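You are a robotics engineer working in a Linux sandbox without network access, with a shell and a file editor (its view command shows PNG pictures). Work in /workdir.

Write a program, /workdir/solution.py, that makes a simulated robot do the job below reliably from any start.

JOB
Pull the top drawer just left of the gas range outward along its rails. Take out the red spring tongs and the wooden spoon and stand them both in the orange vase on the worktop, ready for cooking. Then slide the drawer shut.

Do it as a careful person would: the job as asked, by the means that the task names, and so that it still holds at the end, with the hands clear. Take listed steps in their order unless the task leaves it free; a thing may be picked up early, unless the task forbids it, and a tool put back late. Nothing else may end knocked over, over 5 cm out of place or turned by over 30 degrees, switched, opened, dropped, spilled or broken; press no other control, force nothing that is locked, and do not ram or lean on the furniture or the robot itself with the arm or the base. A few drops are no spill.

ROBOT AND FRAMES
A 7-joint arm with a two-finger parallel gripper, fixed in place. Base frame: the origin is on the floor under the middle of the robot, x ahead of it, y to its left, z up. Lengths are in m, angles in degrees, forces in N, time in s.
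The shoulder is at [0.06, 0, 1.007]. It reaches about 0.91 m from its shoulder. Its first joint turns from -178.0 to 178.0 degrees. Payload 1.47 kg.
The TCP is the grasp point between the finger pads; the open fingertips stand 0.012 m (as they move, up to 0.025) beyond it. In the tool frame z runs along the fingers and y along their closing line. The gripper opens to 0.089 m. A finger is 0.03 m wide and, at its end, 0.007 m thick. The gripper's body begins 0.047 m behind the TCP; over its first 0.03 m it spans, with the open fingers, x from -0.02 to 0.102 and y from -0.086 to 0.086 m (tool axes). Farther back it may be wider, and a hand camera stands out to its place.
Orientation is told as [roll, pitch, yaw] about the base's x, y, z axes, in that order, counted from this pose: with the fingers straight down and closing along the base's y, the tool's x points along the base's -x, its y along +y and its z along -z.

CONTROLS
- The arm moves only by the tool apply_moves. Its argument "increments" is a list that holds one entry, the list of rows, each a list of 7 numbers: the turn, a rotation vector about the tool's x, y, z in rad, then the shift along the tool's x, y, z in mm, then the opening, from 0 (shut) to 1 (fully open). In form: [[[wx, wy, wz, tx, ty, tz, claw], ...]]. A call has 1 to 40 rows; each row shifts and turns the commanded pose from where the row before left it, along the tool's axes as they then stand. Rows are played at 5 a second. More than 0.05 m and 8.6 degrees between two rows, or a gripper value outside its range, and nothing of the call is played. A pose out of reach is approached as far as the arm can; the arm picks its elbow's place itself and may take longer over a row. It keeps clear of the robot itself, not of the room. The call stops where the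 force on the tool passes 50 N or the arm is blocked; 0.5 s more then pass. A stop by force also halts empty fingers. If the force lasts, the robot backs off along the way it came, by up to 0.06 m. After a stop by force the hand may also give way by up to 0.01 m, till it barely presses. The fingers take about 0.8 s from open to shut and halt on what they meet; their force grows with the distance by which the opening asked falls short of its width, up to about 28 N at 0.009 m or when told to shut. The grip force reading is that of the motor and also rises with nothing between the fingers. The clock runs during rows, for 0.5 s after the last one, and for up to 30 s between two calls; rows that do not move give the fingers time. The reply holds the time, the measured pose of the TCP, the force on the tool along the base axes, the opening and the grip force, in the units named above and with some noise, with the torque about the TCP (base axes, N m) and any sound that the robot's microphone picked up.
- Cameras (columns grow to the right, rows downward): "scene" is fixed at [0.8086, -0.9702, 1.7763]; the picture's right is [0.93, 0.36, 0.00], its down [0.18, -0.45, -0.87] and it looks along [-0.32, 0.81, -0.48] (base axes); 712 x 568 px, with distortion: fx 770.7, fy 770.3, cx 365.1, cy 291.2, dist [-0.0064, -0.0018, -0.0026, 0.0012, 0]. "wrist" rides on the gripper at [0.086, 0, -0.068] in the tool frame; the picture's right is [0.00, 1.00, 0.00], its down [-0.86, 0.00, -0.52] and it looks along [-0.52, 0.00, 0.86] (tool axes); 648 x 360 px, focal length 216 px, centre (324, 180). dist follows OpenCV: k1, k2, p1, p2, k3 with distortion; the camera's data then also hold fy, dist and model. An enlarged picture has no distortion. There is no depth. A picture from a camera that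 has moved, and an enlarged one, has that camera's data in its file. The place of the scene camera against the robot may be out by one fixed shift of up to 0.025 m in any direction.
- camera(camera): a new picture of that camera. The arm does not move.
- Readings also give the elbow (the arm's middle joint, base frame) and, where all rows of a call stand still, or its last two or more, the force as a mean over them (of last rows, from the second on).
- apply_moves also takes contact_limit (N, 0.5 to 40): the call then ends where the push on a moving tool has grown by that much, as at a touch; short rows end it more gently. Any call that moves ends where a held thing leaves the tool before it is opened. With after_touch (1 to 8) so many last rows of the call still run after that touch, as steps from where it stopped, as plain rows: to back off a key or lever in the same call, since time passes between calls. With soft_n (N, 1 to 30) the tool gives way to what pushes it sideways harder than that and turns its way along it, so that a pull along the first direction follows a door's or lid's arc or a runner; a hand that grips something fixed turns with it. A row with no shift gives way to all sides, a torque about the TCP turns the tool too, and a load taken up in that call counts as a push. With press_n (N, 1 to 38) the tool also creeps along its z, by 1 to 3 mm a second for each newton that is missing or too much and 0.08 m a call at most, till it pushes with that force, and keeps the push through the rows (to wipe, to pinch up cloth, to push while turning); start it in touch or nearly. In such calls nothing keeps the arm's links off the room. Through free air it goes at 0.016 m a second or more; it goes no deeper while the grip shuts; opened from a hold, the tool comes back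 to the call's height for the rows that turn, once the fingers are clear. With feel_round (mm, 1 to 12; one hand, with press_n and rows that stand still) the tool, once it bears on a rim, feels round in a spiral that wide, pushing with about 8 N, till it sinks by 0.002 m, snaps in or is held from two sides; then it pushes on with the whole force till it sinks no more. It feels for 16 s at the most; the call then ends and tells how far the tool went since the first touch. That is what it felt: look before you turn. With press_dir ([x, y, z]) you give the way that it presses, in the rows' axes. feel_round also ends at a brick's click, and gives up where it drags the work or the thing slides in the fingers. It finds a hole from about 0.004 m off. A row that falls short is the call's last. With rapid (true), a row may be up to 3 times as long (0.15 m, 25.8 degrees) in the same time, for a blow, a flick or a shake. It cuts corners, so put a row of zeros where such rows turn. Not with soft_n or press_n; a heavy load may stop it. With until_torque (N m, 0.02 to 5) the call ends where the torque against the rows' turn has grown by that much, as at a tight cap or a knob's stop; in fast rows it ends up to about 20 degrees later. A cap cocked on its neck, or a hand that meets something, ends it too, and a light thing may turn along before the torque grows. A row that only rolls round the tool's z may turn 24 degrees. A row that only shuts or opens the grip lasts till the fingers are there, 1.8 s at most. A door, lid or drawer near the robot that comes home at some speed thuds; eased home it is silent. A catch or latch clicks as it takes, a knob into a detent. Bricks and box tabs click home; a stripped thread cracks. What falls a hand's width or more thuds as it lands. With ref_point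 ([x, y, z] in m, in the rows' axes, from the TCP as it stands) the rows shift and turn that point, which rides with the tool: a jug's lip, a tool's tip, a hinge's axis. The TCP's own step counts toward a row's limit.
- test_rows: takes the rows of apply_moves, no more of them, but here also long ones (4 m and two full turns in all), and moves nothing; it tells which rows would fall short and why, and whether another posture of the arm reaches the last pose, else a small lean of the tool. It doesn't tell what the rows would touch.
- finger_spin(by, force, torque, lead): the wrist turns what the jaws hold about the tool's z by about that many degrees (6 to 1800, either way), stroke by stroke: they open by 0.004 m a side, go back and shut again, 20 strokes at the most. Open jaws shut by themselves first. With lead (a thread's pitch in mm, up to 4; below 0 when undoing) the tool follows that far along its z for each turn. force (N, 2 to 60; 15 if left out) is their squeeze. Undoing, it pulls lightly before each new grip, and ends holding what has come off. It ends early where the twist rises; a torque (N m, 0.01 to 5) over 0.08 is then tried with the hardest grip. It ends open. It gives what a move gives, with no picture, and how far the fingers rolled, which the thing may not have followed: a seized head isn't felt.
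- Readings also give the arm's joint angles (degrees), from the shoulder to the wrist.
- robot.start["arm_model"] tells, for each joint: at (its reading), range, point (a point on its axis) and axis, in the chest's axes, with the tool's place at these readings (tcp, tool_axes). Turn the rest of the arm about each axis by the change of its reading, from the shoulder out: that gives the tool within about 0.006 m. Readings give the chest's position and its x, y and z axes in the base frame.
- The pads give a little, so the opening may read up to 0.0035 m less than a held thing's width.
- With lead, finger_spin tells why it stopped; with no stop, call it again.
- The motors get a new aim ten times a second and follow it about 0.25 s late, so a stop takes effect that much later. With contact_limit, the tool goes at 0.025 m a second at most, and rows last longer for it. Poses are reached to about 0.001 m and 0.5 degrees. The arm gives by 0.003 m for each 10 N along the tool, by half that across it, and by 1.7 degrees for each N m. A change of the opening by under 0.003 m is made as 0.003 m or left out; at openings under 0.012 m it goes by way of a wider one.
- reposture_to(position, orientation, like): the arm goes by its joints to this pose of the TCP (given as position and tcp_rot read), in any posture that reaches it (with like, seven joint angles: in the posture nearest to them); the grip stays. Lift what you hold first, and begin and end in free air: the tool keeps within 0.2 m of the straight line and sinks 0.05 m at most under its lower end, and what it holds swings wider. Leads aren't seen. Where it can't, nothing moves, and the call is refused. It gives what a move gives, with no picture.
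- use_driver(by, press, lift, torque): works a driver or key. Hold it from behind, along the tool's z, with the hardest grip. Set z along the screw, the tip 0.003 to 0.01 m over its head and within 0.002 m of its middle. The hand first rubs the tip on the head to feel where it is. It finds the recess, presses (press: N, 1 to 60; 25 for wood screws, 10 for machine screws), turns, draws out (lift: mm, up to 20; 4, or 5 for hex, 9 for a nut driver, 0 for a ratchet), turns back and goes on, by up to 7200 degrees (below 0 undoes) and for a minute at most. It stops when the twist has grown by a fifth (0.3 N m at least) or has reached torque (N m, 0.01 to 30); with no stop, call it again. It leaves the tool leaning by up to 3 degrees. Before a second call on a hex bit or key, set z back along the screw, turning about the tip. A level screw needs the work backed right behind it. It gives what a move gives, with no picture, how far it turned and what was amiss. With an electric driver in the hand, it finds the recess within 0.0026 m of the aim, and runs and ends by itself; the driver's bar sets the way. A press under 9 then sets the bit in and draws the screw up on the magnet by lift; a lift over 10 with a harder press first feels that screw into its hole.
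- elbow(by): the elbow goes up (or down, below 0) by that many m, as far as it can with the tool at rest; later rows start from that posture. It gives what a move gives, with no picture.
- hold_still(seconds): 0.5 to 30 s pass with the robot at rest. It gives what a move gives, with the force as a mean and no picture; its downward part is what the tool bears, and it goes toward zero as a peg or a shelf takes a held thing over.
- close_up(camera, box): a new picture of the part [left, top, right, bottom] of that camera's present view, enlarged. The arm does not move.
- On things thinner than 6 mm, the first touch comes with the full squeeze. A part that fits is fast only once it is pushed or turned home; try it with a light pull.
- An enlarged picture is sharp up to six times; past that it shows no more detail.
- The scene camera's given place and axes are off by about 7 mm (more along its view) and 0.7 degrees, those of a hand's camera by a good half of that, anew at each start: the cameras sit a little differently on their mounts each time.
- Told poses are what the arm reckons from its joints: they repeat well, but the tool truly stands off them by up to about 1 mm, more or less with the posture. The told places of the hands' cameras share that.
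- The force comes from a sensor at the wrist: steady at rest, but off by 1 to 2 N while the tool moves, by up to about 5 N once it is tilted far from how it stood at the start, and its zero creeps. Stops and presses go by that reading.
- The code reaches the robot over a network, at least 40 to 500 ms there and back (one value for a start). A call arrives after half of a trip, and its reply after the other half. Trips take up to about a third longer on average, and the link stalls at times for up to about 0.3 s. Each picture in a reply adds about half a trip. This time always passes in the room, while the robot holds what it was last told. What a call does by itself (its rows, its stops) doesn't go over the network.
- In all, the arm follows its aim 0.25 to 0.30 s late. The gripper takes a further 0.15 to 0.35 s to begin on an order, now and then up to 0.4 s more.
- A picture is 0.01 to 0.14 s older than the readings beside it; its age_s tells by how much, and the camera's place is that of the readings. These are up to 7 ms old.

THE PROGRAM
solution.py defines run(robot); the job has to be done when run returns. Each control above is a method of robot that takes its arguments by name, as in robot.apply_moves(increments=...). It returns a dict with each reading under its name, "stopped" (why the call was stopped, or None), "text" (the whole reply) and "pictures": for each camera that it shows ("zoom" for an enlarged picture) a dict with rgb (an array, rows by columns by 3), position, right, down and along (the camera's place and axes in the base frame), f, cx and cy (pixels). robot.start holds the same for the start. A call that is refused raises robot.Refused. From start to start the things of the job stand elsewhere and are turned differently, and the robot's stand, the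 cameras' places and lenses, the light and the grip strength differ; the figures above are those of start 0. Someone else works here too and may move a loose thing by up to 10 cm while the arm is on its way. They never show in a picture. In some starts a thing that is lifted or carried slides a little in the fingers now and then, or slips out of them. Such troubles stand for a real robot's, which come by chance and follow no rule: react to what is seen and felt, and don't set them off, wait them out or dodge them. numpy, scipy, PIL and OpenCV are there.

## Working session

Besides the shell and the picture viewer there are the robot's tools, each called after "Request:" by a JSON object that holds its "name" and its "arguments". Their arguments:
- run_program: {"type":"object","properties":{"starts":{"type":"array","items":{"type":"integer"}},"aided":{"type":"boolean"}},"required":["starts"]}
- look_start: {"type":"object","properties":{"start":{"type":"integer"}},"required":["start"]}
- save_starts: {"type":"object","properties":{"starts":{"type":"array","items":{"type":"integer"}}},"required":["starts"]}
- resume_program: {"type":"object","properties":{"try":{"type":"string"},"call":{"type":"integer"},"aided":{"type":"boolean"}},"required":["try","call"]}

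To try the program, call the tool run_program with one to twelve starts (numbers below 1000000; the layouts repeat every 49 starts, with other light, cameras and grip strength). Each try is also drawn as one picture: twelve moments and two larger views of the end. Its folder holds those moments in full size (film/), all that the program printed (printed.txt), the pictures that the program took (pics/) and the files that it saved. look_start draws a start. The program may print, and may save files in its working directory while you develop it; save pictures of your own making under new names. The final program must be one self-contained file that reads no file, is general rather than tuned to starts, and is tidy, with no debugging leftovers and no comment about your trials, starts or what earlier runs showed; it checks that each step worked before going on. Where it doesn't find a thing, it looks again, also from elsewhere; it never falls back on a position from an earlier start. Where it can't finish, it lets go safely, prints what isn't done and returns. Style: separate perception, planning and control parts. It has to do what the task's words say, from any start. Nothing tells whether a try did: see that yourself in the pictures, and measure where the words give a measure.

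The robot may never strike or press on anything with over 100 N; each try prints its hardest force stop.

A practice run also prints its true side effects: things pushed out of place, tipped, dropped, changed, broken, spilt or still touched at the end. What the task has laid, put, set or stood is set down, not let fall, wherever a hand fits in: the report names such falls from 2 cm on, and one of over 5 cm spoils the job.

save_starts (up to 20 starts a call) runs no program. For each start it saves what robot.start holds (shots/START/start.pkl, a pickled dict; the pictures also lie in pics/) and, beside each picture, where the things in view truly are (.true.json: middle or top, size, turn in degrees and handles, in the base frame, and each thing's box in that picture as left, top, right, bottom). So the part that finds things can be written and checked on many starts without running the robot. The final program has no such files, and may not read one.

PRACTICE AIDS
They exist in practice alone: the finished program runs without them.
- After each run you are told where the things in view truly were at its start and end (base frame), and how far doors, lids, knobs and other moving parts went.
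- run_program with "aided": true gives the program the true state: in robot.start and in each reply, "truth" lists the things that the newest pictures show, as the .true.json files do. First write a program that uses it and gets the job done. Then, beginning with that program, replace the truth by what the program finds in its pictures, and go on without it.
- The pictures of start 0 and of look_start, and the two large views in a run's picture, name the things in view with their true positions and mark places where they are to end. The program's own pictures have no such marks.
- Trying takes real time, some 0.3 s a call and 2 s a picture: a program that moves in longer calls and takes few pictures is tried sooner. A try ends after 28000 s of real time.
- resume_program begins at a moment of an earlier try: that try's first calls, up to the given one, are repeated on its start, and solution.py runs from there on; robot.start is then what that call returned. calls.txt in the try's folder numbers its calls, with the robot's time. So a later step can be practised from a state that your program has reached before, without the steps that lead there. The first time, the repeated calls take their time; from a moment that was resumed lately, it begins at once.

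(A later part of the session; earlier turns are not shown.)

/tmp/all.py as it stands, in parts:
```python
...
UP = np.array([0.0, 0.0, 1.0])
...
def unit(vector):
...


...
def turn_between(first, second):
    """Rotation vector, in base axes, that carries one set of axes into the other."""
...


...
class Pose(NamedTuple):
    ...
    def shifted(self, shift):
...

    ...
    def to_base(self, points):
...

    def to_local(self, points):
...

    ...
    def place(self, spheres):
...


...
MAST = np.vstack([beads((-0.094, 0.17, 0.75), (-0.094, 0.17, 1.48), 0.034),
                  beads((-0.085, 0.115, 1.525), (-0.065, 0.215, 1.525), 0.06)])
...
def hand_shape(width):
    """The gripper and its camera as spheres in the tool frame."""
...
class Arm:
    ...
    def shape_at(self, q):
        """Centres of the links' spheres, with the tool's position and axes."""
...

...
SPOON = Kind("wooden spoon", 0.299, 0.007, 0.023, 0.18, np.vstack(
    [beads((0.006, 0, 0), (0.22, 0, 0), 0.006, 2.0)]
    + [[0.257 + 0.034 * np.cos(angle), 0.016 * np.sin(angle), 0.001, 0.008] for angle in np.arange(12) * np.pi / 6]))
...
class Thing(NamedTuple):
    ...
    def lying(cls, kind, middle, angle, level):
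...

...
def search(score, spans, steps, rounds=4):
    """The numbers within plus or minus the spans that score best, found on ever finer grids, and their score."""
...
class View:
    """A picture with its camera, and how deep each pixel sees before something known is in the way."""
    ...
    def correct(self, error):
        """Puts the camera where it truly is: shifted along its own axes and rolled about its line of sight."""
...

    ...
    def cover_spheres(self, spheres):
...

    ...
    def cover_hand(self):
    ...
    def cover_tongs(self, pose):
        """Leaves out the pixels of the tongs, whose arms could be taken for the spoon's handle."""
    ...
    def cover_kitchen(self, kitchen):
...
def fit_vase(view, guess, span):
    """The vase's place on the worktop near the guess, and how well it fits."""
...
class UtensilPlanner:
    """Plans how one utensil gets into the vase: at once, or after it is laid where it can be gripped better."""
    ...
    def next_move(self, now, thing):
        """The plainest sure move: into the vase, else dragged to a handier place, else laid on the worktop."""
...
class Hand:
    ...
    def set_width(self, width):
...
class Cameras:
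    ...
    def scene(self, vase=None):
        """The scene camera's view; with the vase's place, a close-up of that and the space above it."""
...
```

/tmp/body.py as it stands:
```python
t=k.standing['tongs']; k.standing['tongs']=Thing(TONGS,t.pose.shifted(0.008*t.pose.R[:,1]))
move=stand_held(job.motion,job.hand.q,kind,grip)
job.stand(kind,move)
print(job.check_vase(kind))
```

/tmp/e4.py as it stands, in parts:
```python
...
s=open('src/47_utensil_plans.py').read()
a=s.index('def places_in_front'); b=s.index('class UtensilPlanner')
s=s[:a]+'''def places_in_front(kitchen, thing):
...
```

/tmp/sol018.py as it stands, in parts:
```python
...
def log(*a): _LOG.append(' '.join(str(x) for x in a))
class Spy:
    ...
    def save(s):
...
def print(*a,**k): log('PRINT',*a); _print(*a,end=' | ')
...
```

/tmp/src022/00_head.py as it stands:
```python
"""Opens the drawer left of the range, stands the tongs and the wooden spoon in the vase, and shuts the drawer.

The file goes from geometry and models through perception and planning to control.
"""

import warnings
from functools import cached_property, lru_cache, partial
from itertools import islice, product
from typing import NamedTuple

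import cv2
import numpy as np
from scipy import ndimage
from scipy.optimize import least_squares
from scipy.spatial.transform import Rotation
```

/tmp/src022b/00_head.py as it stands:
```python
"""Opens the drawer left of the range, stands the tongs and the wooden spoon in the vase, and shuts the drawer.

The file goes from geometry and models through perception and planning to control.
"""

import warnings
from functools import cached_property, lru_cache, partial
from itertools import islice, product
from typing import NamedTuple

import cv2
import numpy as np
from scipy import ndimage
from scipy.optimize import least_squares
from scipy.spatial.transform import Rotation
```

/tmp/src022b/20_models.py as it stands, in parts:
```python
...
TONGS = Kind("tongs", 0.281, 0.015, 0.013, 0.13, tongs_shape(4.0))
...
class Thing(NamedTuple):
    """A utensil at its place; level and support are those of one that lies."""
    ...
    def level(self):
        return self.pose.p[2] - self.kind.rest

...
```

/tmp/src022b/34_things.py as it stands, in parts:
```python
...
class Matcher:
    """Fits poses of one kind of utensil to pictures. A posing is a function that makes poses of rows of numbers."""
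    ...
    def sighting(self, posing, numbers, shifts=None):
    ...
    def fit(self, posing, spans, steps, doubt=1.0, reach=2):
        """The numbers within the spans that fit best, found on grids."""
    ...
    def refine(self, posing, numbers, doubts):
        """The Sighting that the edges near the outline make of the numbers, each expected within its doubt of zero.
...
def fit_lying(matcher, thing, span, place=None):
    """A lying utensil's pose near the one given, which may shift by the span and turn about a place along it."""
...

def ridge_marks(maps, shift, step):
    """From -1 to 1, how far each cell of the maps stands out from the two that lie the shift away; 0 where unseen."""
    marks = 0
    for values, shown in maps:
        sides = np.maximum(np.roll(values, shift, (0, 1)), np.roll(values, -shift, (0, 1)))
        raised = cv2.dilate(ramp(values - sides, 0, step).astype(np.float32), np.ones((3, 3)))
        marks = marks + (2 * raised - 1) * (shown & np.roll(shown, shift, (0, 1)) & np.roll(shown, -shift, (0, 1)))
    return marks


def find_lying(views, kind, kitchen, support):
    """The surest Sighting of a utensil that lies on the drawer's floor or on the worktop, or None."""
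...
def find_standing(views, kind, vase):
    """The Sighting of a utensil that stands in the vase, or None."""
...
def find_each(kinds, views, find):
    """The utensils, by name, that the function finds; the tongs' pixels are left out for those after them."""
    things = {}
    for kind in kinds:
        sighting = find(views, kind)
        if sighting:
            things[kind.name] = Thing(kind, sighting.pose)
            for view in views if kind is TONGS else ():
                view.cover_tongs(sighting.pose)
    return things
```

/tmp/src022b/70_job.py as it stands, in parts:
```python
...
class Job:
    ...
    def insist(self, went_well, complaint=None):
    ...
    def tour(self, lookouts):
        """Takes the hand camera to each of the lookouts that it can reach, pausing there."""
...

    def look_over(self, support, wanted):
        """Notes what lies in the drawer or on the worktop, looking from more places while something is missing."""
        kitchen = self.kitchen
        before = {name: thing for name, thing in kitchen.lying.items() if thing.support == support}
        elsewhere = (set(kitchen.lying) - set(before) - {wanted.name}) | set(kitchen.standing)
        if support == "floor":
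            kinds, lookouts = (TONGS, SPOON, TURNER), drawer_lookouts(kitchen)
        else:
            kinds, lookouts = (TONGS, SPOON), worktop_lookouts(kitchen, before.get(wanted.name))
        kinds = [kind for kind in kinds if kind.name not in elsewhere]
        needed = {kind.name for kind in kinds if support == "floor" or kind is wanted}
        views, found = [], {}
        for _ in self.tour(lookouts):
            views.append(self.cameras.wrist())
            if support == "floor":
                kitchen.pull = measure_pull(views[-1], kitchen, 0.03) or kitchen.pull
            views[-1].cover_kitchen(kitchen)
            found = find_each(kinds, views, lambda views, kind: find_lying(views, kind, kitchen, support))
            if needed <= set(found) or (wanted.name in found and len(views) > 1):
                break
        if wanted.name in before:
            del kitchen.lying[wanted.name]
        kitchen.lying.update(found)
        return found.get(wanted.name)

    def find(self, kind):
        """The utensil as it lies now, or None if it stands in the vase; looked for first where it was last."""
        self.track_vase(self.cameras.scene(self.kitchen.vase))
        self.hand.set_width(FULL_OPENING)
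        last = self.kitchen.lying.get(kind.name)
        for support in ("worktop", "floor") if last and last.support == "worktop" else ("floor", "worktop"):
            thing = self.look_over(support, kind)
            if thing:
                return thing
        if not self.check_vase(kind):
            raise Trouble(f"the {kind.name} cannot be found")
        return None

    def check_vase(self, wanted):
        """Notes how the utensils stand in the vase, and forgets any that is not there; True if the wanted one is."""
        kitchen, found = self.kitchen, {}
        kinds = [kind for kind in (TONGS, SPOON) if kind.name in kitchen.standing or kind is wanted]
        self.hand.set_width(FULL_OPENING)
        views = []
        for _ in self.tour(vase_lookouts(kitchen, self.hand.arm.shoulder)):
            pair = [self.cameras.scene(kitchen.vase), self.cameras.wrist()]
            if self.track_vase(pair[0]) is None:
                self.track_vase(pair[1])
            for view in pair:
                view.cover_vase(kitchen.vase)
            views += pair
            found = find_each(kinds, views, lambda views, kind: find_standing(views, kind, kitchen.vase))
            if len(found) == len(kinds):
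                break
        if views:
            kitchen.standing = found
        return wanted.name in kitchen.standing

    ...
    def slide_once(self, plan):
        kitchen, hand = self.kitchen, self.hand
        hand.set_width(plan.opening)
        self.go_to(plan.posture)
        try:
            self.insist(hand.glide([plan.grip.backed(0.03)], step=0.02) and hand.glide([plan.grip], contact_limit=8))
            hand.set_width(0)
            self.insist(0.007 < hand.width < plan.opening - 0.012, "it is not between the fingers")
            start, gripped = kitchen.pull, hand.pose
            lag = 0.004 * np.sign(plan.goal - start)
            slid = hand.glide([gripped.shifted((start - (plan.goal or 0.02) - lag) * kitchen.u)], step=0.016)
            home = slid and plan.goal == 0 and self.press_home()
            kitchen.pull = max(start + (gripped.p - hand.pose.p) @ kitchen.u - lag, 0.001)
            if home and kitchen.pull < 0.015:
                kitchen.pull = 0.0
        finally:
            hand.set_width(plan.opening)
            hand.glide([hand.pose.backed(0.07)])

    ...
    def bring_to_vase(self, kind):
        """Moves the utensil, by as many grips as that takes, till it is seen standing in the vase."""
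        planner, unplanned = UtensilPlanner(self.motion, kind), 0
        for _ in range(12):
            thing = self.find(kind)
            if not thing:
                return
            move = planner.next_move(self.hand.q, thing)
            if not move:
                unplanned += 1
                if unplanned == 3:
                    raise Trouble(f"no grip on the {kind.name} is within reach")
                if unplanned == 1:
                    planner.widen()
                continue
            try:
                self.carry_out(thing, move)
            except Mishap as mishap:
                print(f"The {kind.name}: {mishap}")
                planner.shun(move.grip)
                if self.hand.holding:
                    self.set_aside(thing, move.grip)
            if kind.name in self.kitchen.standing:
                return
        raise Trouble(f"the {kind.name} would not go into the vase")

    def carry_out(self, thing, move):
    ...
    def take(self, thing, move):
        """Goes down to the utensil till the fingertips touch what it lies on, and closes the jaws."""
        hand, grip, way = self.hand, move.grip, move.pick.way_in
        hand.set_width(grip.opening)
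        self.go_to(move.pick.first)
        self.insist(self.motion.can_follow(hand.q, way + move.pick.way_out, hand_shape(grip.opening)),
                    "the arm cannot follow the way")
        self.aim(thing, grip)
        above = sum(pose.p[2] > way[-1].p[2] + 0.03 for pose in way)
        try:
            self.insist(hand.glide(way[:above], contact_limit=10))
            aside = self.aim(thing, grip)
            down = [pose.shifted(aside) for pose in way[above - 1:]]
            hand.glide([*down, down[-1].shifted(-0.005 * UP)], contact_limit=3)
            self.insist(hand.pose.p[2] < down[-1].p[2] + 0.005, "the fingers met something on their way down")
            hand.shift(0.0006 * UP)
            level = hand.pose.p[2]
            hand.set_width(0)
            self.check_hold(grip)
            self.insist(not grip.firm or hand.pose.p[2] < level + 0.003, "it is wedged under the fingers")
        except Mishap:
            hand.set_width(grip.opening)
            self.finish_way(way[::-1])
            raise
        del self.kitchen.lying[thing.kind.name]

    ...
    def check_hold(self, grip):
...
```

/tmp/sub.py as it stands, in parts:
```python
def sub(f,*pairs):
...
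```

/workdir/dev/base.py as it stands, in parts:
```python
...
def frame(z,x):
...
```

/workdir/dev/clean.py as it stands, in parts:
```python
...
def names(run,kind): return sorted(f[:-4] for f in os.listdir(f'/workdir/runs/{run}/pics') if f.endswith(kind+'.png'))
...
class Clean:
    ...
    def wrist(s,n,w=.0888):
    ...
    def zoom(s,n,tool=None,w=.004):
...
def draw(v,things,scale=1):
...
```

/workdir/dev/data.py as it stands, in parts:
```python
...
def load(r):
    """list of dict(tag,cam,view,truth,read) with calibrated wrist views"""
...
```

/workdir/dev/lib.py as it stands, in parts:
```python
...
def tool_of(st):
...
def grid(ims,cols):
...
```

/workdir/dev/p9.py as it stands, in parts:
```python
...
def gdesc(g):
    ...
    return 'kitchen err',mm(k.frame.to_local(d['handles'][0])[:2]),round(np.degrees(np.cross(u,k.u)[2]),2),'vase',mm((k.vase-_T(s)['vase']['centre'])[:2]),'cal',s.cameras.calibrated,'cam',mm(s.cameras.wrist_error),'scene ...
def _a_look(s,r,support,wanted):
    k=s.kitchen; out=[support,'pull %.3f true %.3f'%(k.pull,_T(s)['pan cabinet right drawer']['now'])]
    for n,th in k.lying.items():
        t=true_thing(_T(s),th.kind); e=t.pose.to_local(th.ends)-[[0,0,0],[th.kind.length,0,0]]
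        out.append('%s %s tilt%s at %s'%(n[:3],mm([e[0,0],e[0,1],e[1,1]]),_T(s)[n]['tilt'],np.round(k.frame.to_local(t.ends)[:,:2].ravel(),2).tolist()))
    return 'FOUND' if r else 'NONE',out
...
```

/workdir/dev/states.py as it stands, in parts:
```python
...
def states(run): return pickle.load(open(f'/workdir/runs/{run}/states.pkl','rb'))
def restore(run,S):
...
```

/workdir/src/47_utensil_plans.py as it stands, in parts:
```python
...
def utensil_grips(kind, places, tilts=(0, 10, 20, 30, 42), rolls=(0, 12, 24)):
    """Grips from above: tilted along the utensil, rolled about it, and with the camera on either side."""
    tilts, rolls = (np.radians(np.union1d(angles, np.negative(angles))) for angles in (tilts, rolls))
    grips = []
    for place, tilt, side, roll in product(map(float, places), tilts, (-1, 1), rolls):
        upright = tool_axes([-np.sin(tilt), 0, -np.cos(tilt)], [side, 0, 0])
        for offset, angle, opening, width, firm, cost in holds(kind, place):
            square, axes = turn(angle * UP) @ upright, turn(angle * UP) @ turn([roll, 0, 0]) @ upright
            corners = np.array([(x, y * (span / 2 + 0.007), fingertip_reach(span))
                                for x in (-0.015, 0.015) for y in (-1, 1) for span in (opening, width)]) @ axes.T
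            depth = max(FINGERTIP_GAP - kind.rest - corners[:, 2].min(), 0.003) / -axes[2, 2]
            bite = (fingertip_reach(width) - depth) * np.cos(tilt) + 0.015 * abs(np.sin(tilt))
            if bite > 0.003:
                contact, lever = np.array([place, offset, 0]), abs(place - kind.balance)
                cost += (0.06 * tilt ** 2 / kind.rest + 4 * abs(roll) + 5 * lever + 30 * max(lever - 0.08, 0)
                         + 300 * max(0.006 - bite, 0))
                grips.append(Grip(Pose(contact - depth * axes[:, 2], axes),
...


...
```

```bash
cd /workdir && export OMP_NUM_THREADS=1; python3 - <<'E'
exec(open('/workdir/dev/sub.py').read())
sub('src/47_utensil_plans.py',
('''    """Grips from above: tilted along the utensil, rolled about it, and with the camera on either side."""
''','''    """Grips from above: tilted along the utensil, rolled about it, and with the camera on either side.

    A grip on one arm of the tongs that is rolled toward the other arm presses that one down, and is a last resort.
    """
'''),
('''                         + 300 * max(0.006 - bite, 0))''','''                         + 300 * max(0.006 - bite, 0) + 5 * (offset * roll > 0))'''))
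sub('src/70_job.py',
('''            level = hand.pose.p[2]
            hand.set_width(0)
            self.check_hold(grip)
            self.insist(not grip.firm or hand.pose.p[2] < level + 0.003, "it is wedged under the fingers")
''','''            hand.set_width(0)
            self.check_hold(grip)
'''))
E
ls runs/022_start764289/pics | grep png | tr '\n' ' '; cat > /tmp/e.py <<'E'
exec(open('/workdir/dev/clean.py').read())
C=Clean('022_start764289'); N=[int(n[:3]) for n in names(C.run,'wrist') if 90<int(n[:3])<135]; print(N)
ims=[]
for n in N[:6]:
    v=C.wrist(n); print(n,np.round(C.k.frame.to_local(v.camera.p),3)); ims.append(gam(v.rgb,.8))
save('/tmp/v/a.png',grid(ims,2))
E
python3 /tmp/e.py
```

```text
000_scene.png 000_wrist.png 001_scene.png 002_wrist.png 007_wrist.png 010_wrist.png 013_wrist.png 015_wrist.png 017_wrist.png 018_scene.png 032_zoom.png 037_wrist.png 041_wrist.png 044_wrist.png 053_zoom.png 056_zoom.png 057_wrist.png 068_zoom.png 069_wrist.png 073_zoom.png 075_zoom.png 076_wrist.png 079_zoom.png 080_wrist.png 082_zoom.png 086_wrist.png 090_wrist.png 094_wrist.png 100_wrist.png 103_wrist.png 109_wrist.png 114_zoom.png 117_wrist.png 121_wrist.png 122_zoom.png 125_wrist.png 129_wrist.png 130_zoom.png 133_wrist.png 138_wrist.png 140_wrist.png 144_zoom.png 147_wrist.png 151_wrist.png 152_zoom.png 155_wrist.png 159_wrist.png 160_zoom.png 163_wrist.png 167_wrist.png 168_zoom.png 171_wrist.png 175_wrist.png 176_zoom.png 179_wrist.png 183_wrist.png 184_zoom.png 187_wrist.png 190_wrist.png 191_zoom.png 195_wrist.png 198_wrist.png 199_zoom.png 205_wrist.png 209_wrist.png 212_wrist.png 219_zoom.png 224_wrist.png 228_wrist.png 231_wrist.png 237_zoom.png 240_zoom.png 241_wrist.png 243_zoom.png 244_wrist.png 251_zoom.png 252_wrist.png 253_zoom.png 257_wrist.png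 261_wrist.png 262_zoom.png 265_wrist.png 271_wrist.png 272_zoom.png 275_wrist.png 278_wrist.png 279_zoom.png 282_wrist.png 286_wrist.png 287_zoom.png 290_wrist.png 293_wrist.png 294_zoom.png 297_wrist.png 301_wrist.png 302_zoom.png 305_wrist.png 309_wrist.png 310_zoom.png 313_wrist.png 317_wrist.png 318_zoom.png 321_wrist.png 324_wrist.png 325_zoom.png 328_wrist.png 332_wrist.png 333_zoom.png 336_wrist.png 339_wrist.png 340_zoom.png 343_wrist.png 347_wrist.png [94, 100, 103, 109, 117, 121, 125, 129, 133]
94 [-0.178 -0.096  1.039]
100 [-0.17   0.096  1.088]
103 [-0.002 -0.054  1.22 ]
109 [ 0.093 -0.224  1.114]
117 [ 0.045 -0.138  1.277]
121 [ 0.092 -0.228  1.113]
```

View /tmp/v/a.png

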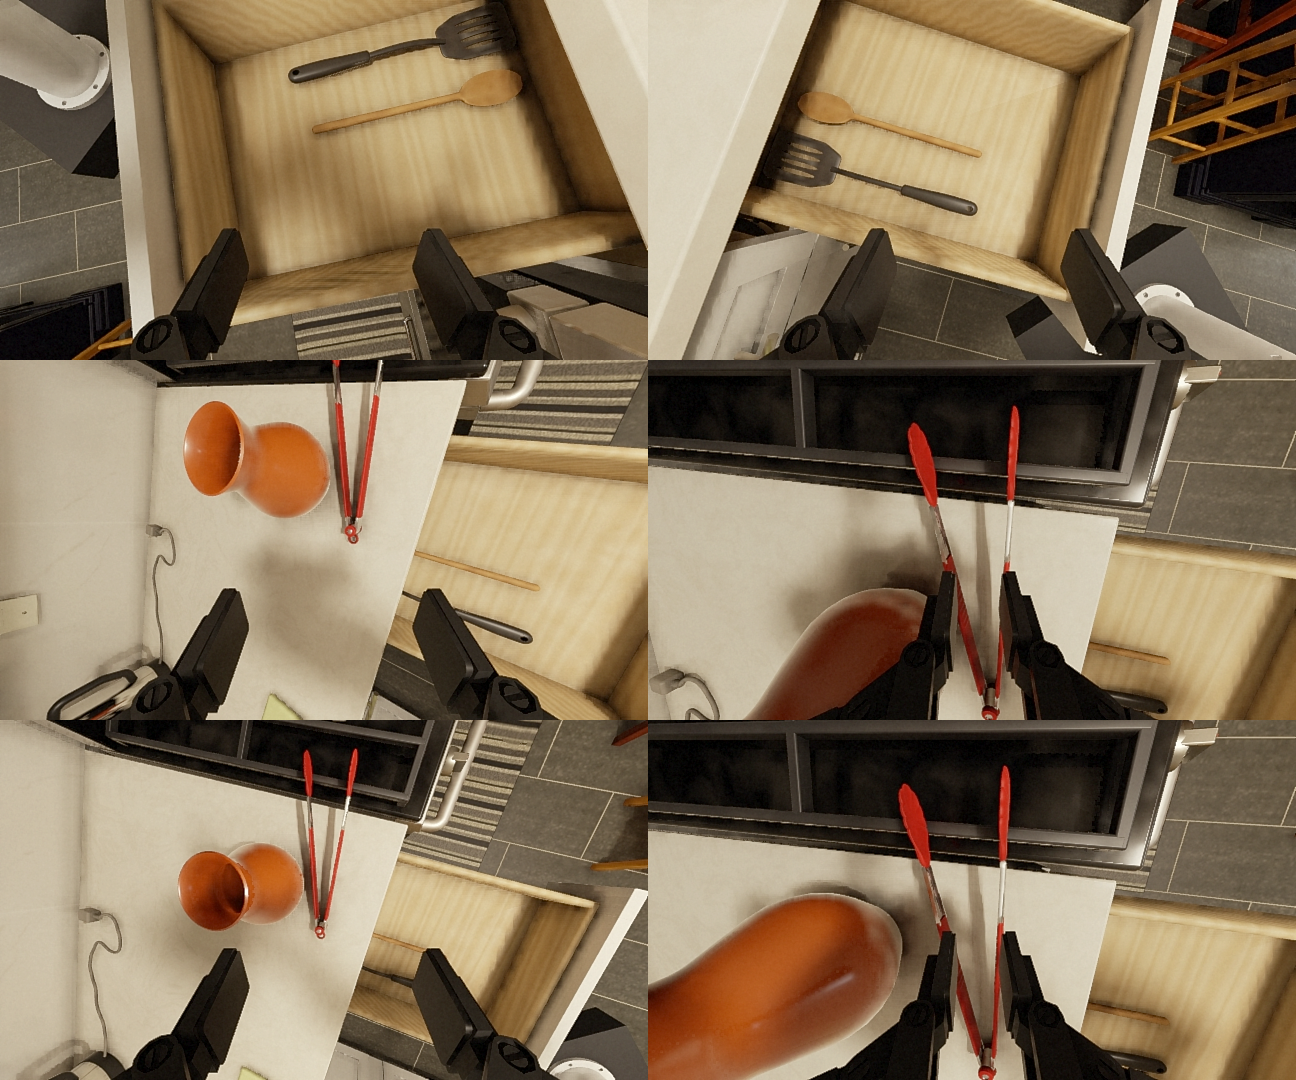

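```bash
cd /workdir && export OMP_NUM_THREADS=1; for f in runs/01[4-9]*/calls.log runs/02*/calls.log; do n=$(grep -c -E "^< carry_out RAISES.*(left the tool|slipped|between the fingers)" $f); [ $n -gt 0 ] && echo "$(dirname $f | cut -c6-) $n: $(grep -A40 -E '^< carry_out RAISES.*(left the tool|slipped|between the fingers)' $f | grep -E '^< (carry_out RAISES|look_over)' | sed -E "s/.*RAISES (stopped in row [0-9]+: )?(.{18}).*/[\2]/; s/.*\('(FOUND|NONE)', \['([a-z]+)'/\1 \2/" | grep -o -E "^\[.*\]$|^(FOUND|NONE) [a-z]+|(ton|woo) \[[-0-9, ]+\] tilt[0-9]+" | tr '\n' ' ' | cut -c1-420)"; done; ls -d runs/01[4-9]*/calls.log runs/02*/calls.log | wc -l; grep -l -E "left the tool|slipped" runs/019*/printed.txt runs/022*/printed.txt
```

```text
014_start76 1: [the held thing lef] FOUND floor woo [-4, 1, 3] tilt0 
017_start85 1: [the held thing lef] FOUND floor woo [-4, 1, 2] tilt0 [it does not lie wh] FOUND floor woo [-2, 2, -3] tilt0 
017_start90 1: [the held thing lef] FOUND floor woo [4, -1, 3] tilt0 FOUND worktop woo [-1, 2, 3] tilt0 
017_start92 1: [the held thing lef] NONE floor FOUND worktop woo [-2, -3, -4] tilt0 
018_start51 1: [the held thing lef] FOUND floor woo [-1, 1, 0] tilt13 
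018_start67 1: [the held thing lef] NONE floor woo [7, 0, -1] tilt0 FOUND worktop woo [7, 0, -1] tilt0 ton [5, -2, -1] tilt0 FOUND worktop woo [7, 0, -1] tilt0 ton [2, -3, -4] tilt0 FOUND worktop woo [7, 0, -1] tilt0 ton [2, -3, -4] tilt0 FOUND floor ton [2, -3, -4] tilt0 woo [-2, 0, -5] tilt0 
018_start74 1: [the held thing lef] NONE floor FOUND worktop woo [-2, 0, 3] tilt13 
018_start83 1: [the held thing lef] FOUND floor woo [0, -1, -6] tilt13 FOUND worktop woo [-1, -1, 0] tilt13 
018_start94 1: [the held thing lef] FOUND floor woo [0, 3, -1] tilt13 
020_start67 1: [the held thing lef] FOUND floor woo [0, 1, -1] tilt0 ton [-2, -3, -2] tilt0 [it is wedged under] FOUND floor woo [6, 0, 0] tilt0 ton [-3, -1, -2] tilt0 
021_start155 1: [the held thing lef] FOUND floor woo [-2, -1, 1] tilt0 ton [1, -3, -3] tilt0 
73
runs/022_start271079/printed.txt
runs/022_start532746/printed.txt
runs/022_start571986/printed.txt
runs/022_start764289/printed.txt
```

```bash
cd /workdir && export OMP_NUM_THREADS=1; python3 - <<'E'
exec(open('/workdir/dev/sub.py').read())
sub('src/34_things.py',
('''def ridge_marks(''','''def fit_propped(views, thing):
    """The utensil that was taken to lie flat, with one end raised on something if the views show that clearly."""
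    rays = views[0].camera.p - thing.ends

    def posing(numbers):
        along, first, last, prop = numbers.T[..., None, None]
        ends = (thing.ends + along * thing.pose.R[:, 0] + np.hstack([first, last]) * thing.pose.R[:, 1]
                + np.maximum(np.hstack([-prop, prop]), 0) * rays / rays[:, 2:])
        axis = unit(ends[:, 1] - ends[:, 0])
        side = unit(np.cross(UP, axis))
        return ends.mean(1) - thing.kind.length / 2 * axis, np.stack([axis, side, np.cross(axis, side)], -1)

    matcher, spans, steps = Matcher(thing.kind, views), [0.024, 0.008, 0.008], [0.006, 0.004, 0.004, 0.008]
    flat, propped = (matcher.refine(posing, matcher.fit(posing, [*spans, rise], steps), [*spans, rise])
                     for rise in (0.001, 0.1))
    if DEBUG: print('flat %.0f/%.0f propped %.0f/%.0f rise %.0f gain %.2f'%(flat.clear,flat.shown,propped.clear,propped.shown,1e3*propped.pose.R[2,0]*thing.kind.length,(propped.merit-flat.merit)/propped.shown))
    return Thing(thing.kind, propped.pose) if propped.merit > flat.merit + 0.08 * propped.shown else thing


def ridge_marks('''))
sub('src/20_models.py',('''        return self.pose.p[2] - self.kind.rest''','''        return self.ends[:, 2].min() - self.kind.rest'''))
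E
cat > /tmp/e.py <<'E'
exec(open('/workdir/dev/clean.py').read())
DEBUG=True
C=Clean('022_start764289'); k=C.k; k.pull=.37
def W(n,w=.0888):
    v=C.wrist(n,w); v.cover_kitchen(k); return v
def Z(n):
    v=C.zoom(n); v.cover_kitchen(k); return v
print(k.frame.to_local(k.vase)); k.vase=fit_vase(C.wrist(117),k.vase,.1)[0]; print(k.frame.to_local(k.vase))
ims=[]
for name,vs in (('103',[W(103)]),('117',[W(117)]),('103+z',[W(103),Z(114)]),('117+z',[W(117),Z(122)]),('103+117',[W(103),W(117)]),('117+121',[W(117),W(121,.024)])):
    t0=time.time(); s=find_lying(vs[:1],TONGS,k,'worktop'); th=Thing(TONGS,s.pose); print(name,end=' '); t=fit_propped(vs,th); print('   ',np.round(k.frame.to_local(th.ends),3).tolist(),np.round(k.frame.to_local(t.ends),3).tolist(),'%.1fs'%(time.time()-t0))
    ims.append(cv2.resize(draw(vs[-1],[t]),None,fx=.66,fy=.66))
save('/tmp/v/a.png',grid(ims,3))
E
python3 /tmp/e.py
```

```text
[ 0.19374726 -0.07071068  0.914     ]
[ 0.1943318 -0.072766   0.914    ]
103 flat 61/68 propped 64/68 rise 46 gain 0.04
    [[0.092, -0.005, 0.929], [0.15, -0.28, 0.929]] [[0.092, -0.005, 0.929], [0.15, -0.28, 0.929]] 2.3s
117 flat 67/99 propped 67/96 rise 63 gain 0.02
    [[0.092, 0.0, 0.929], [0.147, -0.275, 0.929]] [[0.092, 0.0, 0.929], [0.147, -0.275, 0.929]] 2.3s
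103+z flat 90/154 propped 123/142 rise 35 gain 0.27
    [[0.092, -0.005, 0.929], [0.15, -0.28, 0.929]] [[0.09, 0.003, 0.927], [0.139, -0.271, 0.962]] 3.0s
117+z flat 93/180 propped 127/170 rise 40 gain 0.23
    [[0.092, 0.0, 0.929], [0.147, -0.275, 0.929]] [[0.093, 0.001, 0.928], [0.137, -0.274, 0.968]] 3.0s
103+117 flat 130/168 propped 132/165 rise 52 gain 0.02
    [[0.092, -0.005, 0.929], [0.15, -0.28, 0.929]] [[0.092, -0.005, 0.929], [0.15, -0.28, 0.929]] 3.0s
117+121 flat 87/155 propped 99/144 rise 49 gain 0.13
    [[0.092, 0.0, 0.929], [0.147, -0.275, 0.929]] [[0.092, 0.001, 0.928], [0.137, -0.272, 0.977]] 3.0s
```

View /tmp/v/a.png

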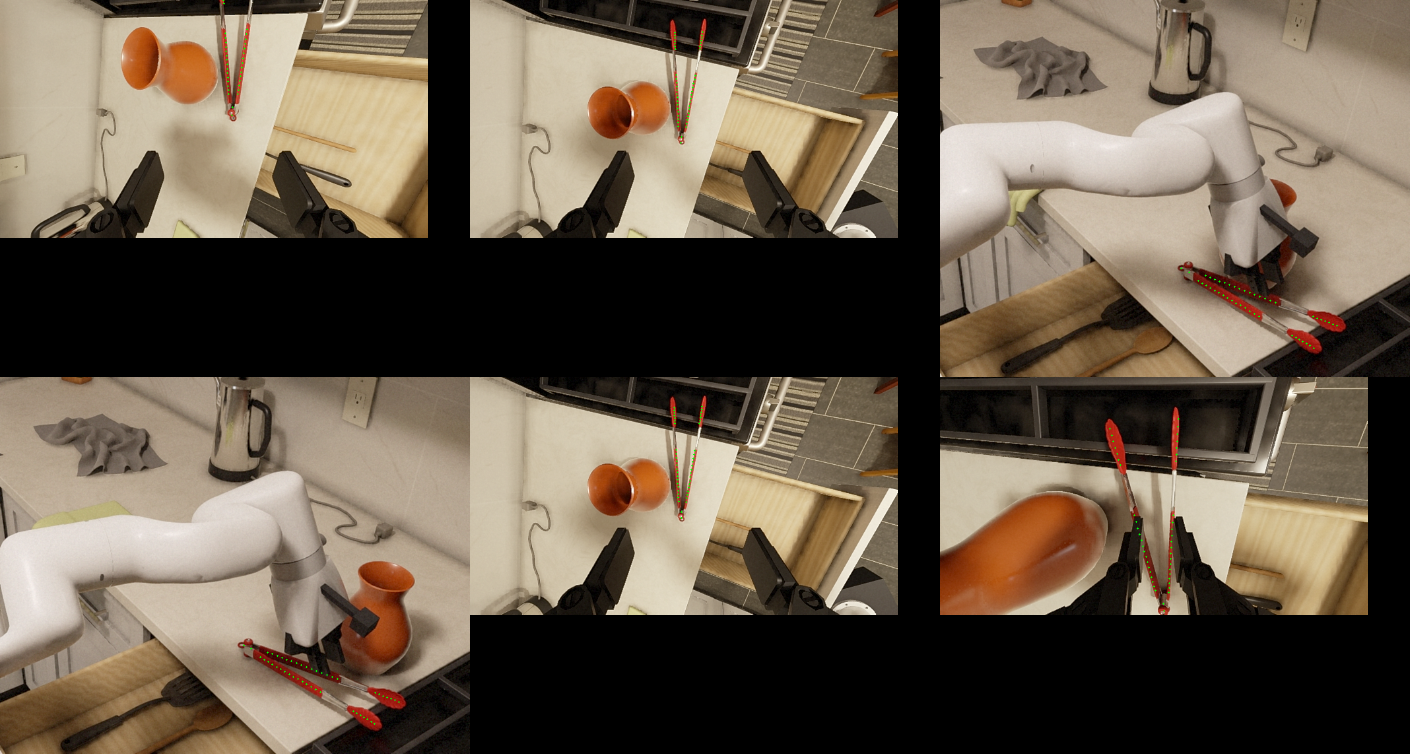

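```bash
cd /workdir && cat dev/helds.py; cat dev/evalheld.py; cat dev/showheld.py; cat dev/mkresume.py
```

```text
# dataset of held-utensil picture pairs from logged runs -> /tmp/helds.pkl
exec(open('/workdir/dev/clean.py').read())
import re
def gd(g):
    c=g.tool.p+g.tool.R[:,2]*g.tool.p[2]/-g.tool.R[2,2]; z=g.held.R[:,0]
    return 'L%.0f t%.0f c%d r%.0f'%(c[0]*1e3,np.degrees(np.arcsin(-z[2])),np.sign(z[0]),np.degrees(np.arccos(np.clip(g.tool.R[:,1]@g.held.R[1],-1,1))))
GR={k.name:UtensilPlanner(None,k).standing_grips for k in (TONGS,SPOON)}
out=[]
for run in sorted(r for r in os.listdir('/workdir/runs') if r[:3] in sys.argv[1:]):
    txt=open(f'/workdir/runs/{run}/calls.log').read(); L=pickle.load(open(f'/workdir/runs/{run}/log.pkl','rb'))
    m=re.search(r"'cam', (\[.*?\]), 'scene', (\[.*?\])",txt); err,off=(np.array(eval(x))/1e3 for x in m.groups())
    marks=[]; cur=None
    for l in txt.split('\n'):
        m=re.match(r"> carry_out \('(.*?)', '(\w+) (.*?)'",l)
        if m: cur=m.groups()
        m=re.match(r"  #(\d+)",l)
        if m: marks.append((int(m[1]),cur))
    last={}; T={}; count={}
    for n,(c,kw,rep) in enumerate(L):
        last={**last,**rep}
        for t in rep.get('truth',[]) or []: T[t['name']]=t
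        if c=='camera' and L[n-1][0]=='close_up' and .002<last['grip_width']<.02 and 'wrist' in rep['pictures']:
            cur=[x for i,x in marks if i<=n][-1]
            if not cur or cur[1]!='stand': continue
            count[cur]=count.get(cur,0)+1
            if count[cur]>3: continue
            G=[g for g in GR[cur[0]] if gd(g)==cur[2]]
            out.append(dict(run=run,n=n,kind=cur[0],desc=cur[2],grips=[(tuple(g.tool),tuple(g.held)) for g in G],zoom=L[n-1][2]['pictures']['zoom'],wrist=rep['pictures']['wrist'],tool=tuple(tool_of(last)),q=last['joint angles'],w=last['grip_width'],err=err,off=off,truth=T[cur[0]],vase=T['vase']['centre']))
pickle.dump(out,open('/tmp/helds.pkl','wb')); print(len(out))
exec(open('/workdir/dev/clean.py').read())
def views_of(D):
    s=int(D['run'].split('start')[1]); k=true_kitchen(s); k.vase=np.array([*D['vase'][:2],WORKTOP_Z]); k.pull=.3; tool=Pose(*D['tool'])
    w=View(D['wrist'],tool,D['w']); w.correct(D['err']); w.cover_hand()
    z=View(D['zoom']); z.camera=z.camera.shifted(D['off']); arm=Arm(start_of(s%49))
    z.cover_spheres(np.vstack([np.column_stack([arm.shape_at(np.radians(D['q'])[None])[0][0],arm.radii]),tool.place(hand_shape(D['w'])),MAST]))
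    for v in (z,w): v.cover_kitchen(k)
    return k,tool,[z,w]
def nominal(D,tool):
    h=np.array(D['truth']['centre']); return min((Pose(*g[1]) for g in D['grips']),key=lambda held: abs(tool.carry(held).to_local(D['truth']['handles'][0])[1]))
if __name__=='__main__' and len(sys.argv)>2:
    DS=pickle.load(open('/tmp/helds.pkl','rb')); part=int(sys.argv[2]); R={}
    for i,D in list(enumerate(DS))[part::2]:
        k,tool,V=views_of(D); kind=KINDS[D['kind']]; held=nominal(D,tool); t=time.time()
        s=fit_held(V,kind,tool,held); pose=s.pose if s.sure else tool.carry(held)
        R[i]=(D['run'],D['n'],kind.name[0],s.sure,pose.to_local(D['truth']['handles'][0])-[.116 if kind is TONGS else .089,0,0],pose.p[2]-D['truth']['foot_top_z'][0],D['truth']['foot_top_z'][0]>1.05,time.time()-t,s.clear/max(s.shown,1))
    pickle.dump(R,open(f'/tmp/held_{sys.argv[1]}_{part}.pkl','wb'))
import pickle,sys,numpy as np
for tag in sys.argv[1:]:
    R={**pickle.load(open(f'/tmp/held_{tag}_0.pkl','rb')),**pickle.load(open(f'/tmp/held_{tag}_1.pkl','rb'))}
    for kd in 'tw':
        for hov in (True,False):
            X=[(i,r) for i,r in sorted(R.items()) if r[2]==kd and r[6]==hov]; e=np.array([np.linalg.norm(r[4]) for _,r in X])*1e3
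            print(tag,kd,'hover' if hov else 'in',len(X),'unsure',sum(not r[3] for _,r in X),'median %.1f p90 %.1f'%(np.median(e),np.percentile(e,90)),'t%.1f'%np.mean([r[7] for _,r in X]),[(i,(r[4]*1e3).round().astype(int).tolist(),'' if r[3] else 'U') for (i,r),x in zip(X,e) if x>(8 if hov else 16)])
"""usage: mkresume.py RUN STATE_INDEX body.py -> solution.py that restores a Job (job, kind, grip) and runs the body"""
import sys,pickle,base64,zlib,re,subprocess,numpy as np
run,i,body=sys.argv[1],int(sys.argv[2]),sys.argv[3]
L=pickle.load(open(f'/workdir/runs/{run}/log.pkl','rb')); S=pickle.load(open(f'/workdir/runs/{run}/states.pkl','rb'))[i]
st={k:v for k,v in L[0][2].items() if k not in('pictures','truth')}; pic={**L[0][2]['pictures']['scene']}; pic['rgb']=np.zeros_like(pic['rgb']); st['pictures']={'scene':pic}
sv=[l for l in open(f'/workdir/runs/{run}/calls.log') if l.startswith('< survey')][0]
cam,sc=(np.array(eval(re.search(r"'%s', (\[.*?\])"%k,sv).group(1)))/1e3 for k in('cam','scene'))
T={}
for c,k,rep in L:
    for t in rep.get('truth',[]) or []: T.setdefault(t['name'],t)
blob=base64.b64encode(zlib.compress(pickle.dumps((st,S,cam,sc,T)))).decode()
open('/tmp/resume.py','w').write(f'''
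import base64,zlib
def _run(robot):
    st,S,cam,sc,T=_pickle.loads(zlib.decompress(base64.b64decode("{blob}")))
    robot.truth={{**T,**robot.truth}}; robot.start={{**st,**{{k:v for k,v in robot.start.items() if k!='pictures'}}}}
    job=Job(robot); job.home=np.radians(st['joint angles']); K={{k.name:k for k in (TONGS,SPOON,TURNER)}}
    k=job.kitchen=Kitchen(S['place'],S['vase']); k.pull=S['pull']
    k.lying={{n:Thing(K[n],Pose(*p)) for n,p in S['lying'].items()}}; k.standing={{n:Thing(K[n],Pose(*p)) for n,p in S['standing'].items()}}
    job.motion=Motion(job.hand.arm,k,np.array(st['pictures']['scene']['position'])); job.cameras.wrist_error=cam; job.cameras.scene_offset=sc; job.cameras.calibrated=True
    g=S.get('grip'); grip=g and Grip(Pose(*g[0]),Pose(*g[1]),*g[2:]); kind=K[S['kind']]
    if job.hand.width<.03 and grip: job.hand.claw=0.0
'''+''.join('    '+l for l in open(body)))
subprocess.run(['./build.sh','dev/spy.py','dev/p9.py','/tmp/resume.py'])
```

```bash
cd /workdir && export OMP_NUM_THREADS=1; cat > dev/evalprop.py <<'E'
# false-alarm test of fit_propped on flat-lying utensils of logged runs
exec(open('/workdir/dev/clean.py').read())
import re
DEBUG=True
runs=sorted(r for r in os.listdir('/workdir/runs') if r[:3] in ('018','020','021'))[int(sys.argv[1])::2]
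for run in runs:
    txt=open(f'/workdir/runs/{run}/calls.log').read(); lines=txt.split('\n'); L=pickle.load(open(f'/workdir/runs/{run}/log.pkl','rb'))
    m=re.search(r"'cam', (\[.*?\]), 'scene', (\[.*?\])",txt); err,off=(np.array(eval(x))/1e3 for x in m.groups())
    RS=[]; last={}
    for c,kw,rep in L: last={**last,**rep}; RS.append(last)
    for S in [s for s in states(run) if s['what']=='move'][:5]:
        k,mo,q,kind,_=restore(run,S); th=k.lying[kind.name]
        flat=[x for l in lines for x in [l]]
        n=max(int(re.match(r'  #(\d+)',l)[1]) for l in lines[:S['line']] if re.match(r'  #(\d+)',l))+1
        if n>=len(L) or L[n][0]!='camera': continue
        z=max(i for i in range(n) if L[i][0]=='close_up'); ws=[i for i in range(z,n+1) if L[i][0]=='camera'][-2:]
        def links(i): return np.column_stack([mo.arm.shape_at(np.radians(RS[i]['joint angles'])[None])[0][0],mo.arm.radii])
        V=[]
        for i in ws:
            w=View(L[i][2]['pictures']['wrist'],tool_of(RS[i]),RS[i]['grip_width']); w.correct(err); w.cover_hand(); V.append(w)
        if th.support=='worktop':
            V=V[-1:]; w=View(L[z][2]['pictures']['zoom']); w.camera=w.camera.shifted(off); w.cover_spheres(np.vstack([links(z),tool_of(RS[z]).place(hand_shape(RS[z]['grip_width'])),MAST])); V.append(w)
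        for v in V:
            v.cover_kitchen(k)
            if kind is SPOON and TONGS.name in k.lying: v.cover_tongs(k.lying[TONGS.name].pose)
        print(run,n,kind.name[0],th.support,len(V),end=' '); fit_propped(V,th); sys.stdout.flush()
E
(python3 dev/evalprop.py 0 > /tmp/d0.txt & python3 dev/evalprop.py 1 > /tmp/d1.txt; wait); cat /tmp/d0.txt /tmp/d1.txt | wc -l;  cat /tmp/d0.txt /tmp/d1.txt | sort -k13 -g -r | head -14; grep -c worktop /tmp/d0.txt /tmp/d1.txt
```

```text
119
018_start73 135 w worktop 2 flat 0/37 propped 4/35 rise 15 gain 0.13
020_start73 44 t floor 1 flat 35/37 propped 38/39 rise -28 gain 0.05
018_start66 23 t floor 1 flat 63/64 propped 72/75 rise 10 gain 0.05
020_start123 67 t worktop 2 flat 155/186 propped 162/187 rise 3 gain 0.04
021_start160 70 w floor 2 flat 5/16 propped 5/15 rise -37 gain 0.03
020_start119 61 w floor 1 flat 57/63 propped 59/64 rise 5 gain 0.03
021_start142 33 t floor 1 flat 53/54 propped 54/55 rise -14 gain 0.02
020_start108 98 w floor 1 flat 63/72 propped 64/72 rise 12 gain 0.02
018_start67 59 t worktop 2 flat 67/77 propped 69/79 rise 4 gain 0.02
021_start173 93 w floor 1 flat 29/31 propped 30/31 rise 30 gain 0.01
021_start158 70 w floor 1 flat 64/71 propped 64/70 rise -12 gain 0.01
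021_start142 37 t floor 1 flat 53/54 propped 54/55 rise -14 gain 0.01
021_start142 29 t floor 1 flat 53/54 propped 54/55 rise -7 gain 0.01
020_start939906 31 t floor 1 flat 40/43 propped 41/43 rise -0 gain 0.01
/tmp/d0.txt:11
/tmp/d1.txt:6Traceback (most recent call last):
  File "/workdir/dev/evalprop.py", line 26, in <module>
    print(run,n,kind.name[0],th.support,len(V),end=' '); fit_propped(V,th); sys.stdout.flush()
                                                         ~~~~~~~~~~~^^^^^^
  File "/tmp/all.py", line 1010, in fit_propped
    if DEBUG: print('flat %.0f/%.0f propped %.0f/%.0f rise %.0f gain %.2f'%(flat.clear,flat.shown,propped.clear,propped.shown,1e3*propped.pose.R[2,0]*thing.kind.length,(propped.merit-flat.merit)/propped.shown))
                                                                                                                                                                        ~~~~~~~~~~~~~~~~~~~~~~~~~~^~~~~~~~~~~~~~
ZeroDivisionError: float division by zero
```

```bash
cd /workdir && export OMP_NUM_THREADS=1; python3 - <<'E'
exec(open('/workdir/dev/sub.py').read())
import re
s=open('src/34_things.py').read(); s=re.sub(r"    if DEBUG:.*\n","",s); open('src/34_things.py','w').write(s)
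sub('src/34_things.py',
('''    return Thing(thing.kind, propped.pose) if propped.merit > flat.merit + 0.08 * propped.shown else thing
''','''    clearly = propped.sure and propped.merit > flat.merit + 0.08 * propped.shown
    return Thing(thing.kind, propped.pose) if clearly else thing
'''),
('''            for view in views if kind is TONGS else ():
                view.cover_tongs(sighting.pose)
''','''        if sighting and kind is TONGS:
            views = deepcopy(views)
            for view in views:
                view.cover_tongs(sighting.pose)
'''))
sub('src/00_head.py',('import warnings\n','import warnings\nfrom copy import deepcopy\n'))
sub('src/70_job.py',
('''    def look_over(self, support, wanted):
        """Notes what lies in the drawer or on the worktop, looking from more places while something is missing."""
''','''    def look_over(self, support, wanted, closely):
        """Notes what lies in the drawer or on the worktop, looking from more places while something is missing.

        Looking closely, it also measures whether the wanted utensil has come to lie with one end on something.
        """
'''),
('''        views, found = [], {}
        for _ in self.tour(lookouts):
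            views.append(self.cameras.wrist())
            if support''','''        views, found, tour = [], {}, self.tour(lookouts)
        for _ in tour:
            views.append(self.cameras.wrist())
            if support'''),
('''            found = find_each(kinds, views, lambda views, kind: find_lying(views, kind, kitchen, support))
            if needed <= set(found) or (wanted.name in found and len(views) > 1):
                break
''','''            found.update(find_each(kinds, views, partial(find_lying, kitchen=kitchen, support=support)))
            if needed <= set(found) or (wanted.name in found and len(views) > 1):
                break
        if closely and wanted.name in found:
            more = [self.cameras.scene(kitchen.vase)] + [self.cameras.wrist() for _ in islice(tour, 1)]
            for view in more:
                view.cover_kitchen(kitchen)
            found[wanted.name] = fit_propped(views + more, found[wanted.name])
'''),
('''    def find(self, kind):''','''    def find(self, kind, closely):'''),
('''self.look_over(support, kind)''','''self.look_over(support, kind, closely)'''),
('''lambda views, kind: find_standing(views, kind, kitchen.vase))''','''partial(find_standing, vase=kitchen.vase))'''),
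('''        planner, unplanned = UtensilPlanner(self.motion, kind), 0
''','''        planner, unplanned, upset = UtensilPlanner(self.motion, kind), 0, False
'''),
('''self.find(kind)
''','''self.find(kind, upset)
'''),
('''            try:
                self.carry_out(thing, move)
            except Mishap as mishap:
                print(f"The {kind.name}: {mishap}")
''','''            try:
                self.carry_out(thing, move)
                upset = False
            except Mishap as mishap:
                print(f"The {kind.name}: {mishap}")
                upset = True
'''))
sub('dev/p9.py',('def _a_look(s,r,support,wanted):','def _a_look(s,r,support,wanted,closely):'),("out=[support,","out=[support,closely and r and 'rise %.0f'%(r.pose.R[2,0]*290),"))
E
cat > /tmp/e.py <<'E'
exec(open('/workdir/dev/clean.py').read())
C=Clean('022_start764289'); k=C.k; k.pull=.37; m=C.m
def W(n,w=.0888):
    v=C.wrist(n,w); v.cover_kitchen(k); return v
def Z(n):
    v=C.zoom(n); v.cover_kitchen(k); return v
k.vase=fit_vase(C.wrist(117),k.vase,.1)[0]
vs=[W(117)]; f=find_each([TONGS,SPOON],vs,partial(find_lying,kitchen=k,support='worktop')); print(list(f))
t=fit_propped(vs+[Z(122),W(103)],f['tongs']); print(np.round(k.frame.to_local(t.ends),3).tolist(),t.level,t.support); k.lying={'tongs':t}
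for n in (109,121,129,151,159):
    s=fit_lying(Matcher(TONGS,[W(n,.024)]),t,.008,.2); place=np.array([.2,0,0]); print(n,s.sure,s.clear,s.shown,t.pose.to_local(s.pose.to_base(place))-place,np.linalg.norm(turn_between(t.pose.R,s.pose.R)))
P=UtensilPlanner(m,TONGS); t0=time.time(); mv=P.next_move(C.q,t); print(time.time()-t0, mv and (('stand' if not mv.laid else 'lay' if mv.carry else 'drag'),gdesc(mv.grip),mv.pick.cost))
E
python3 /tmp/e.py
```

```text
['tongs', 'wooden spoon']
[[0.092, 0.002, 0.928], [0.137, -0.272, 0.967]] 0.9130674415530298 worktop
109 True 27.290777425618003 51.146016865930555 [ 8.00000000e-04 -2.20000000e-03 -1.12957544e-17] 0.0016000000000000074
121 True 30.382646123097977 50.556084973643415 [3.60000000e-03 1.00000000e-03 3.97148518e-17] 0.004799999999999998
129 True 27.55168167136127 50.837980638562655 [ 5.20000000e-03  6.00000000e-04 -3.76336623e-17] 0.008000000000000024
151 False 0.634282134624879 41.38167298446247 [-1.20000000e-02  1.80000000e-03 -2.45533393e-17] 0.003200000000000011
159 False 1.1244705582795742 37.98513417958762 [-9.60000000e-03  3.00000000e-03  1.22311435e-17] 0.00479999999999999
4.834105491638184 ('stand', 'L195 y-25 t-10 c-1 r12', np.float64(0.7937216806411743))
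```

```bash
cd /workdir && export OMP_NUM_THREADS=1; cat >> /tmp/e.py <<'E'
vs=[W(147)]; f=find_each([TONGS],vs,partial(find_lying,kitchen=k,support='worktop'))
t=fit_propped(vs+[Z(152)],f['tongs']); print(np.round(k.frame.to_local(t.ends),3).tolist(),t.level,t.support); k.lying={'tongs':t}
for n in (151,159,167):
    s=fit_lying(Matcher(TONGS,[W(n,.024)]),t,.008,.2); place=np.array([.2,0,0]); print(n,s.sure,s.clear,s.shown,t.pose.to_local(s.pose.to_base(place))-place,np.linalg.norm(turn_between(t.pose.R,s.pose.R)))
save('/tmp/v/a.png',grid([draw(W(147),[t]),draw(W(151),[t]),cv2.resize(draw(Z(152),[t]),(360,360)),draw(W(140),[t])],2))
E
python3 /tmp/e.py | tail -4; sed -n 136,146p runs/022_start764289/calls.txt | cut -c1-200
```

```text
[[0.095, -0.001, 0.928], [0.153, -0.273, 0.966]] 0.9130868682647962 worktop
151 True 34.04450248355679 45.08738454110387 [ 1.20000000e-03  8.00000000e-04 -2.89727241e-18] 0.0
159 True 32.86619380387803 40.27373806125818 [ 0.00000000e+00  4.00000000e-04 -4.64405419e-17] 0.0016000000000000233
167 True 36.80552083412995 45.13116477322933 [ 1.20000000e-03  8.00000000e-04 -2.89727241e-18] 0.0016000000000000233
136 265.4 s apply_moves
137 267.5 s reposture_to
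138 267.7 s camera
139 268.1 s close_up
140 270.1 s apply_moves
141 271.5 s reposture_to
142 271.6 s camera
143 280.5 s apply_moves
144 282.1 s reposture_to
145 282.2 s camera
146 282.7 s close_up
```

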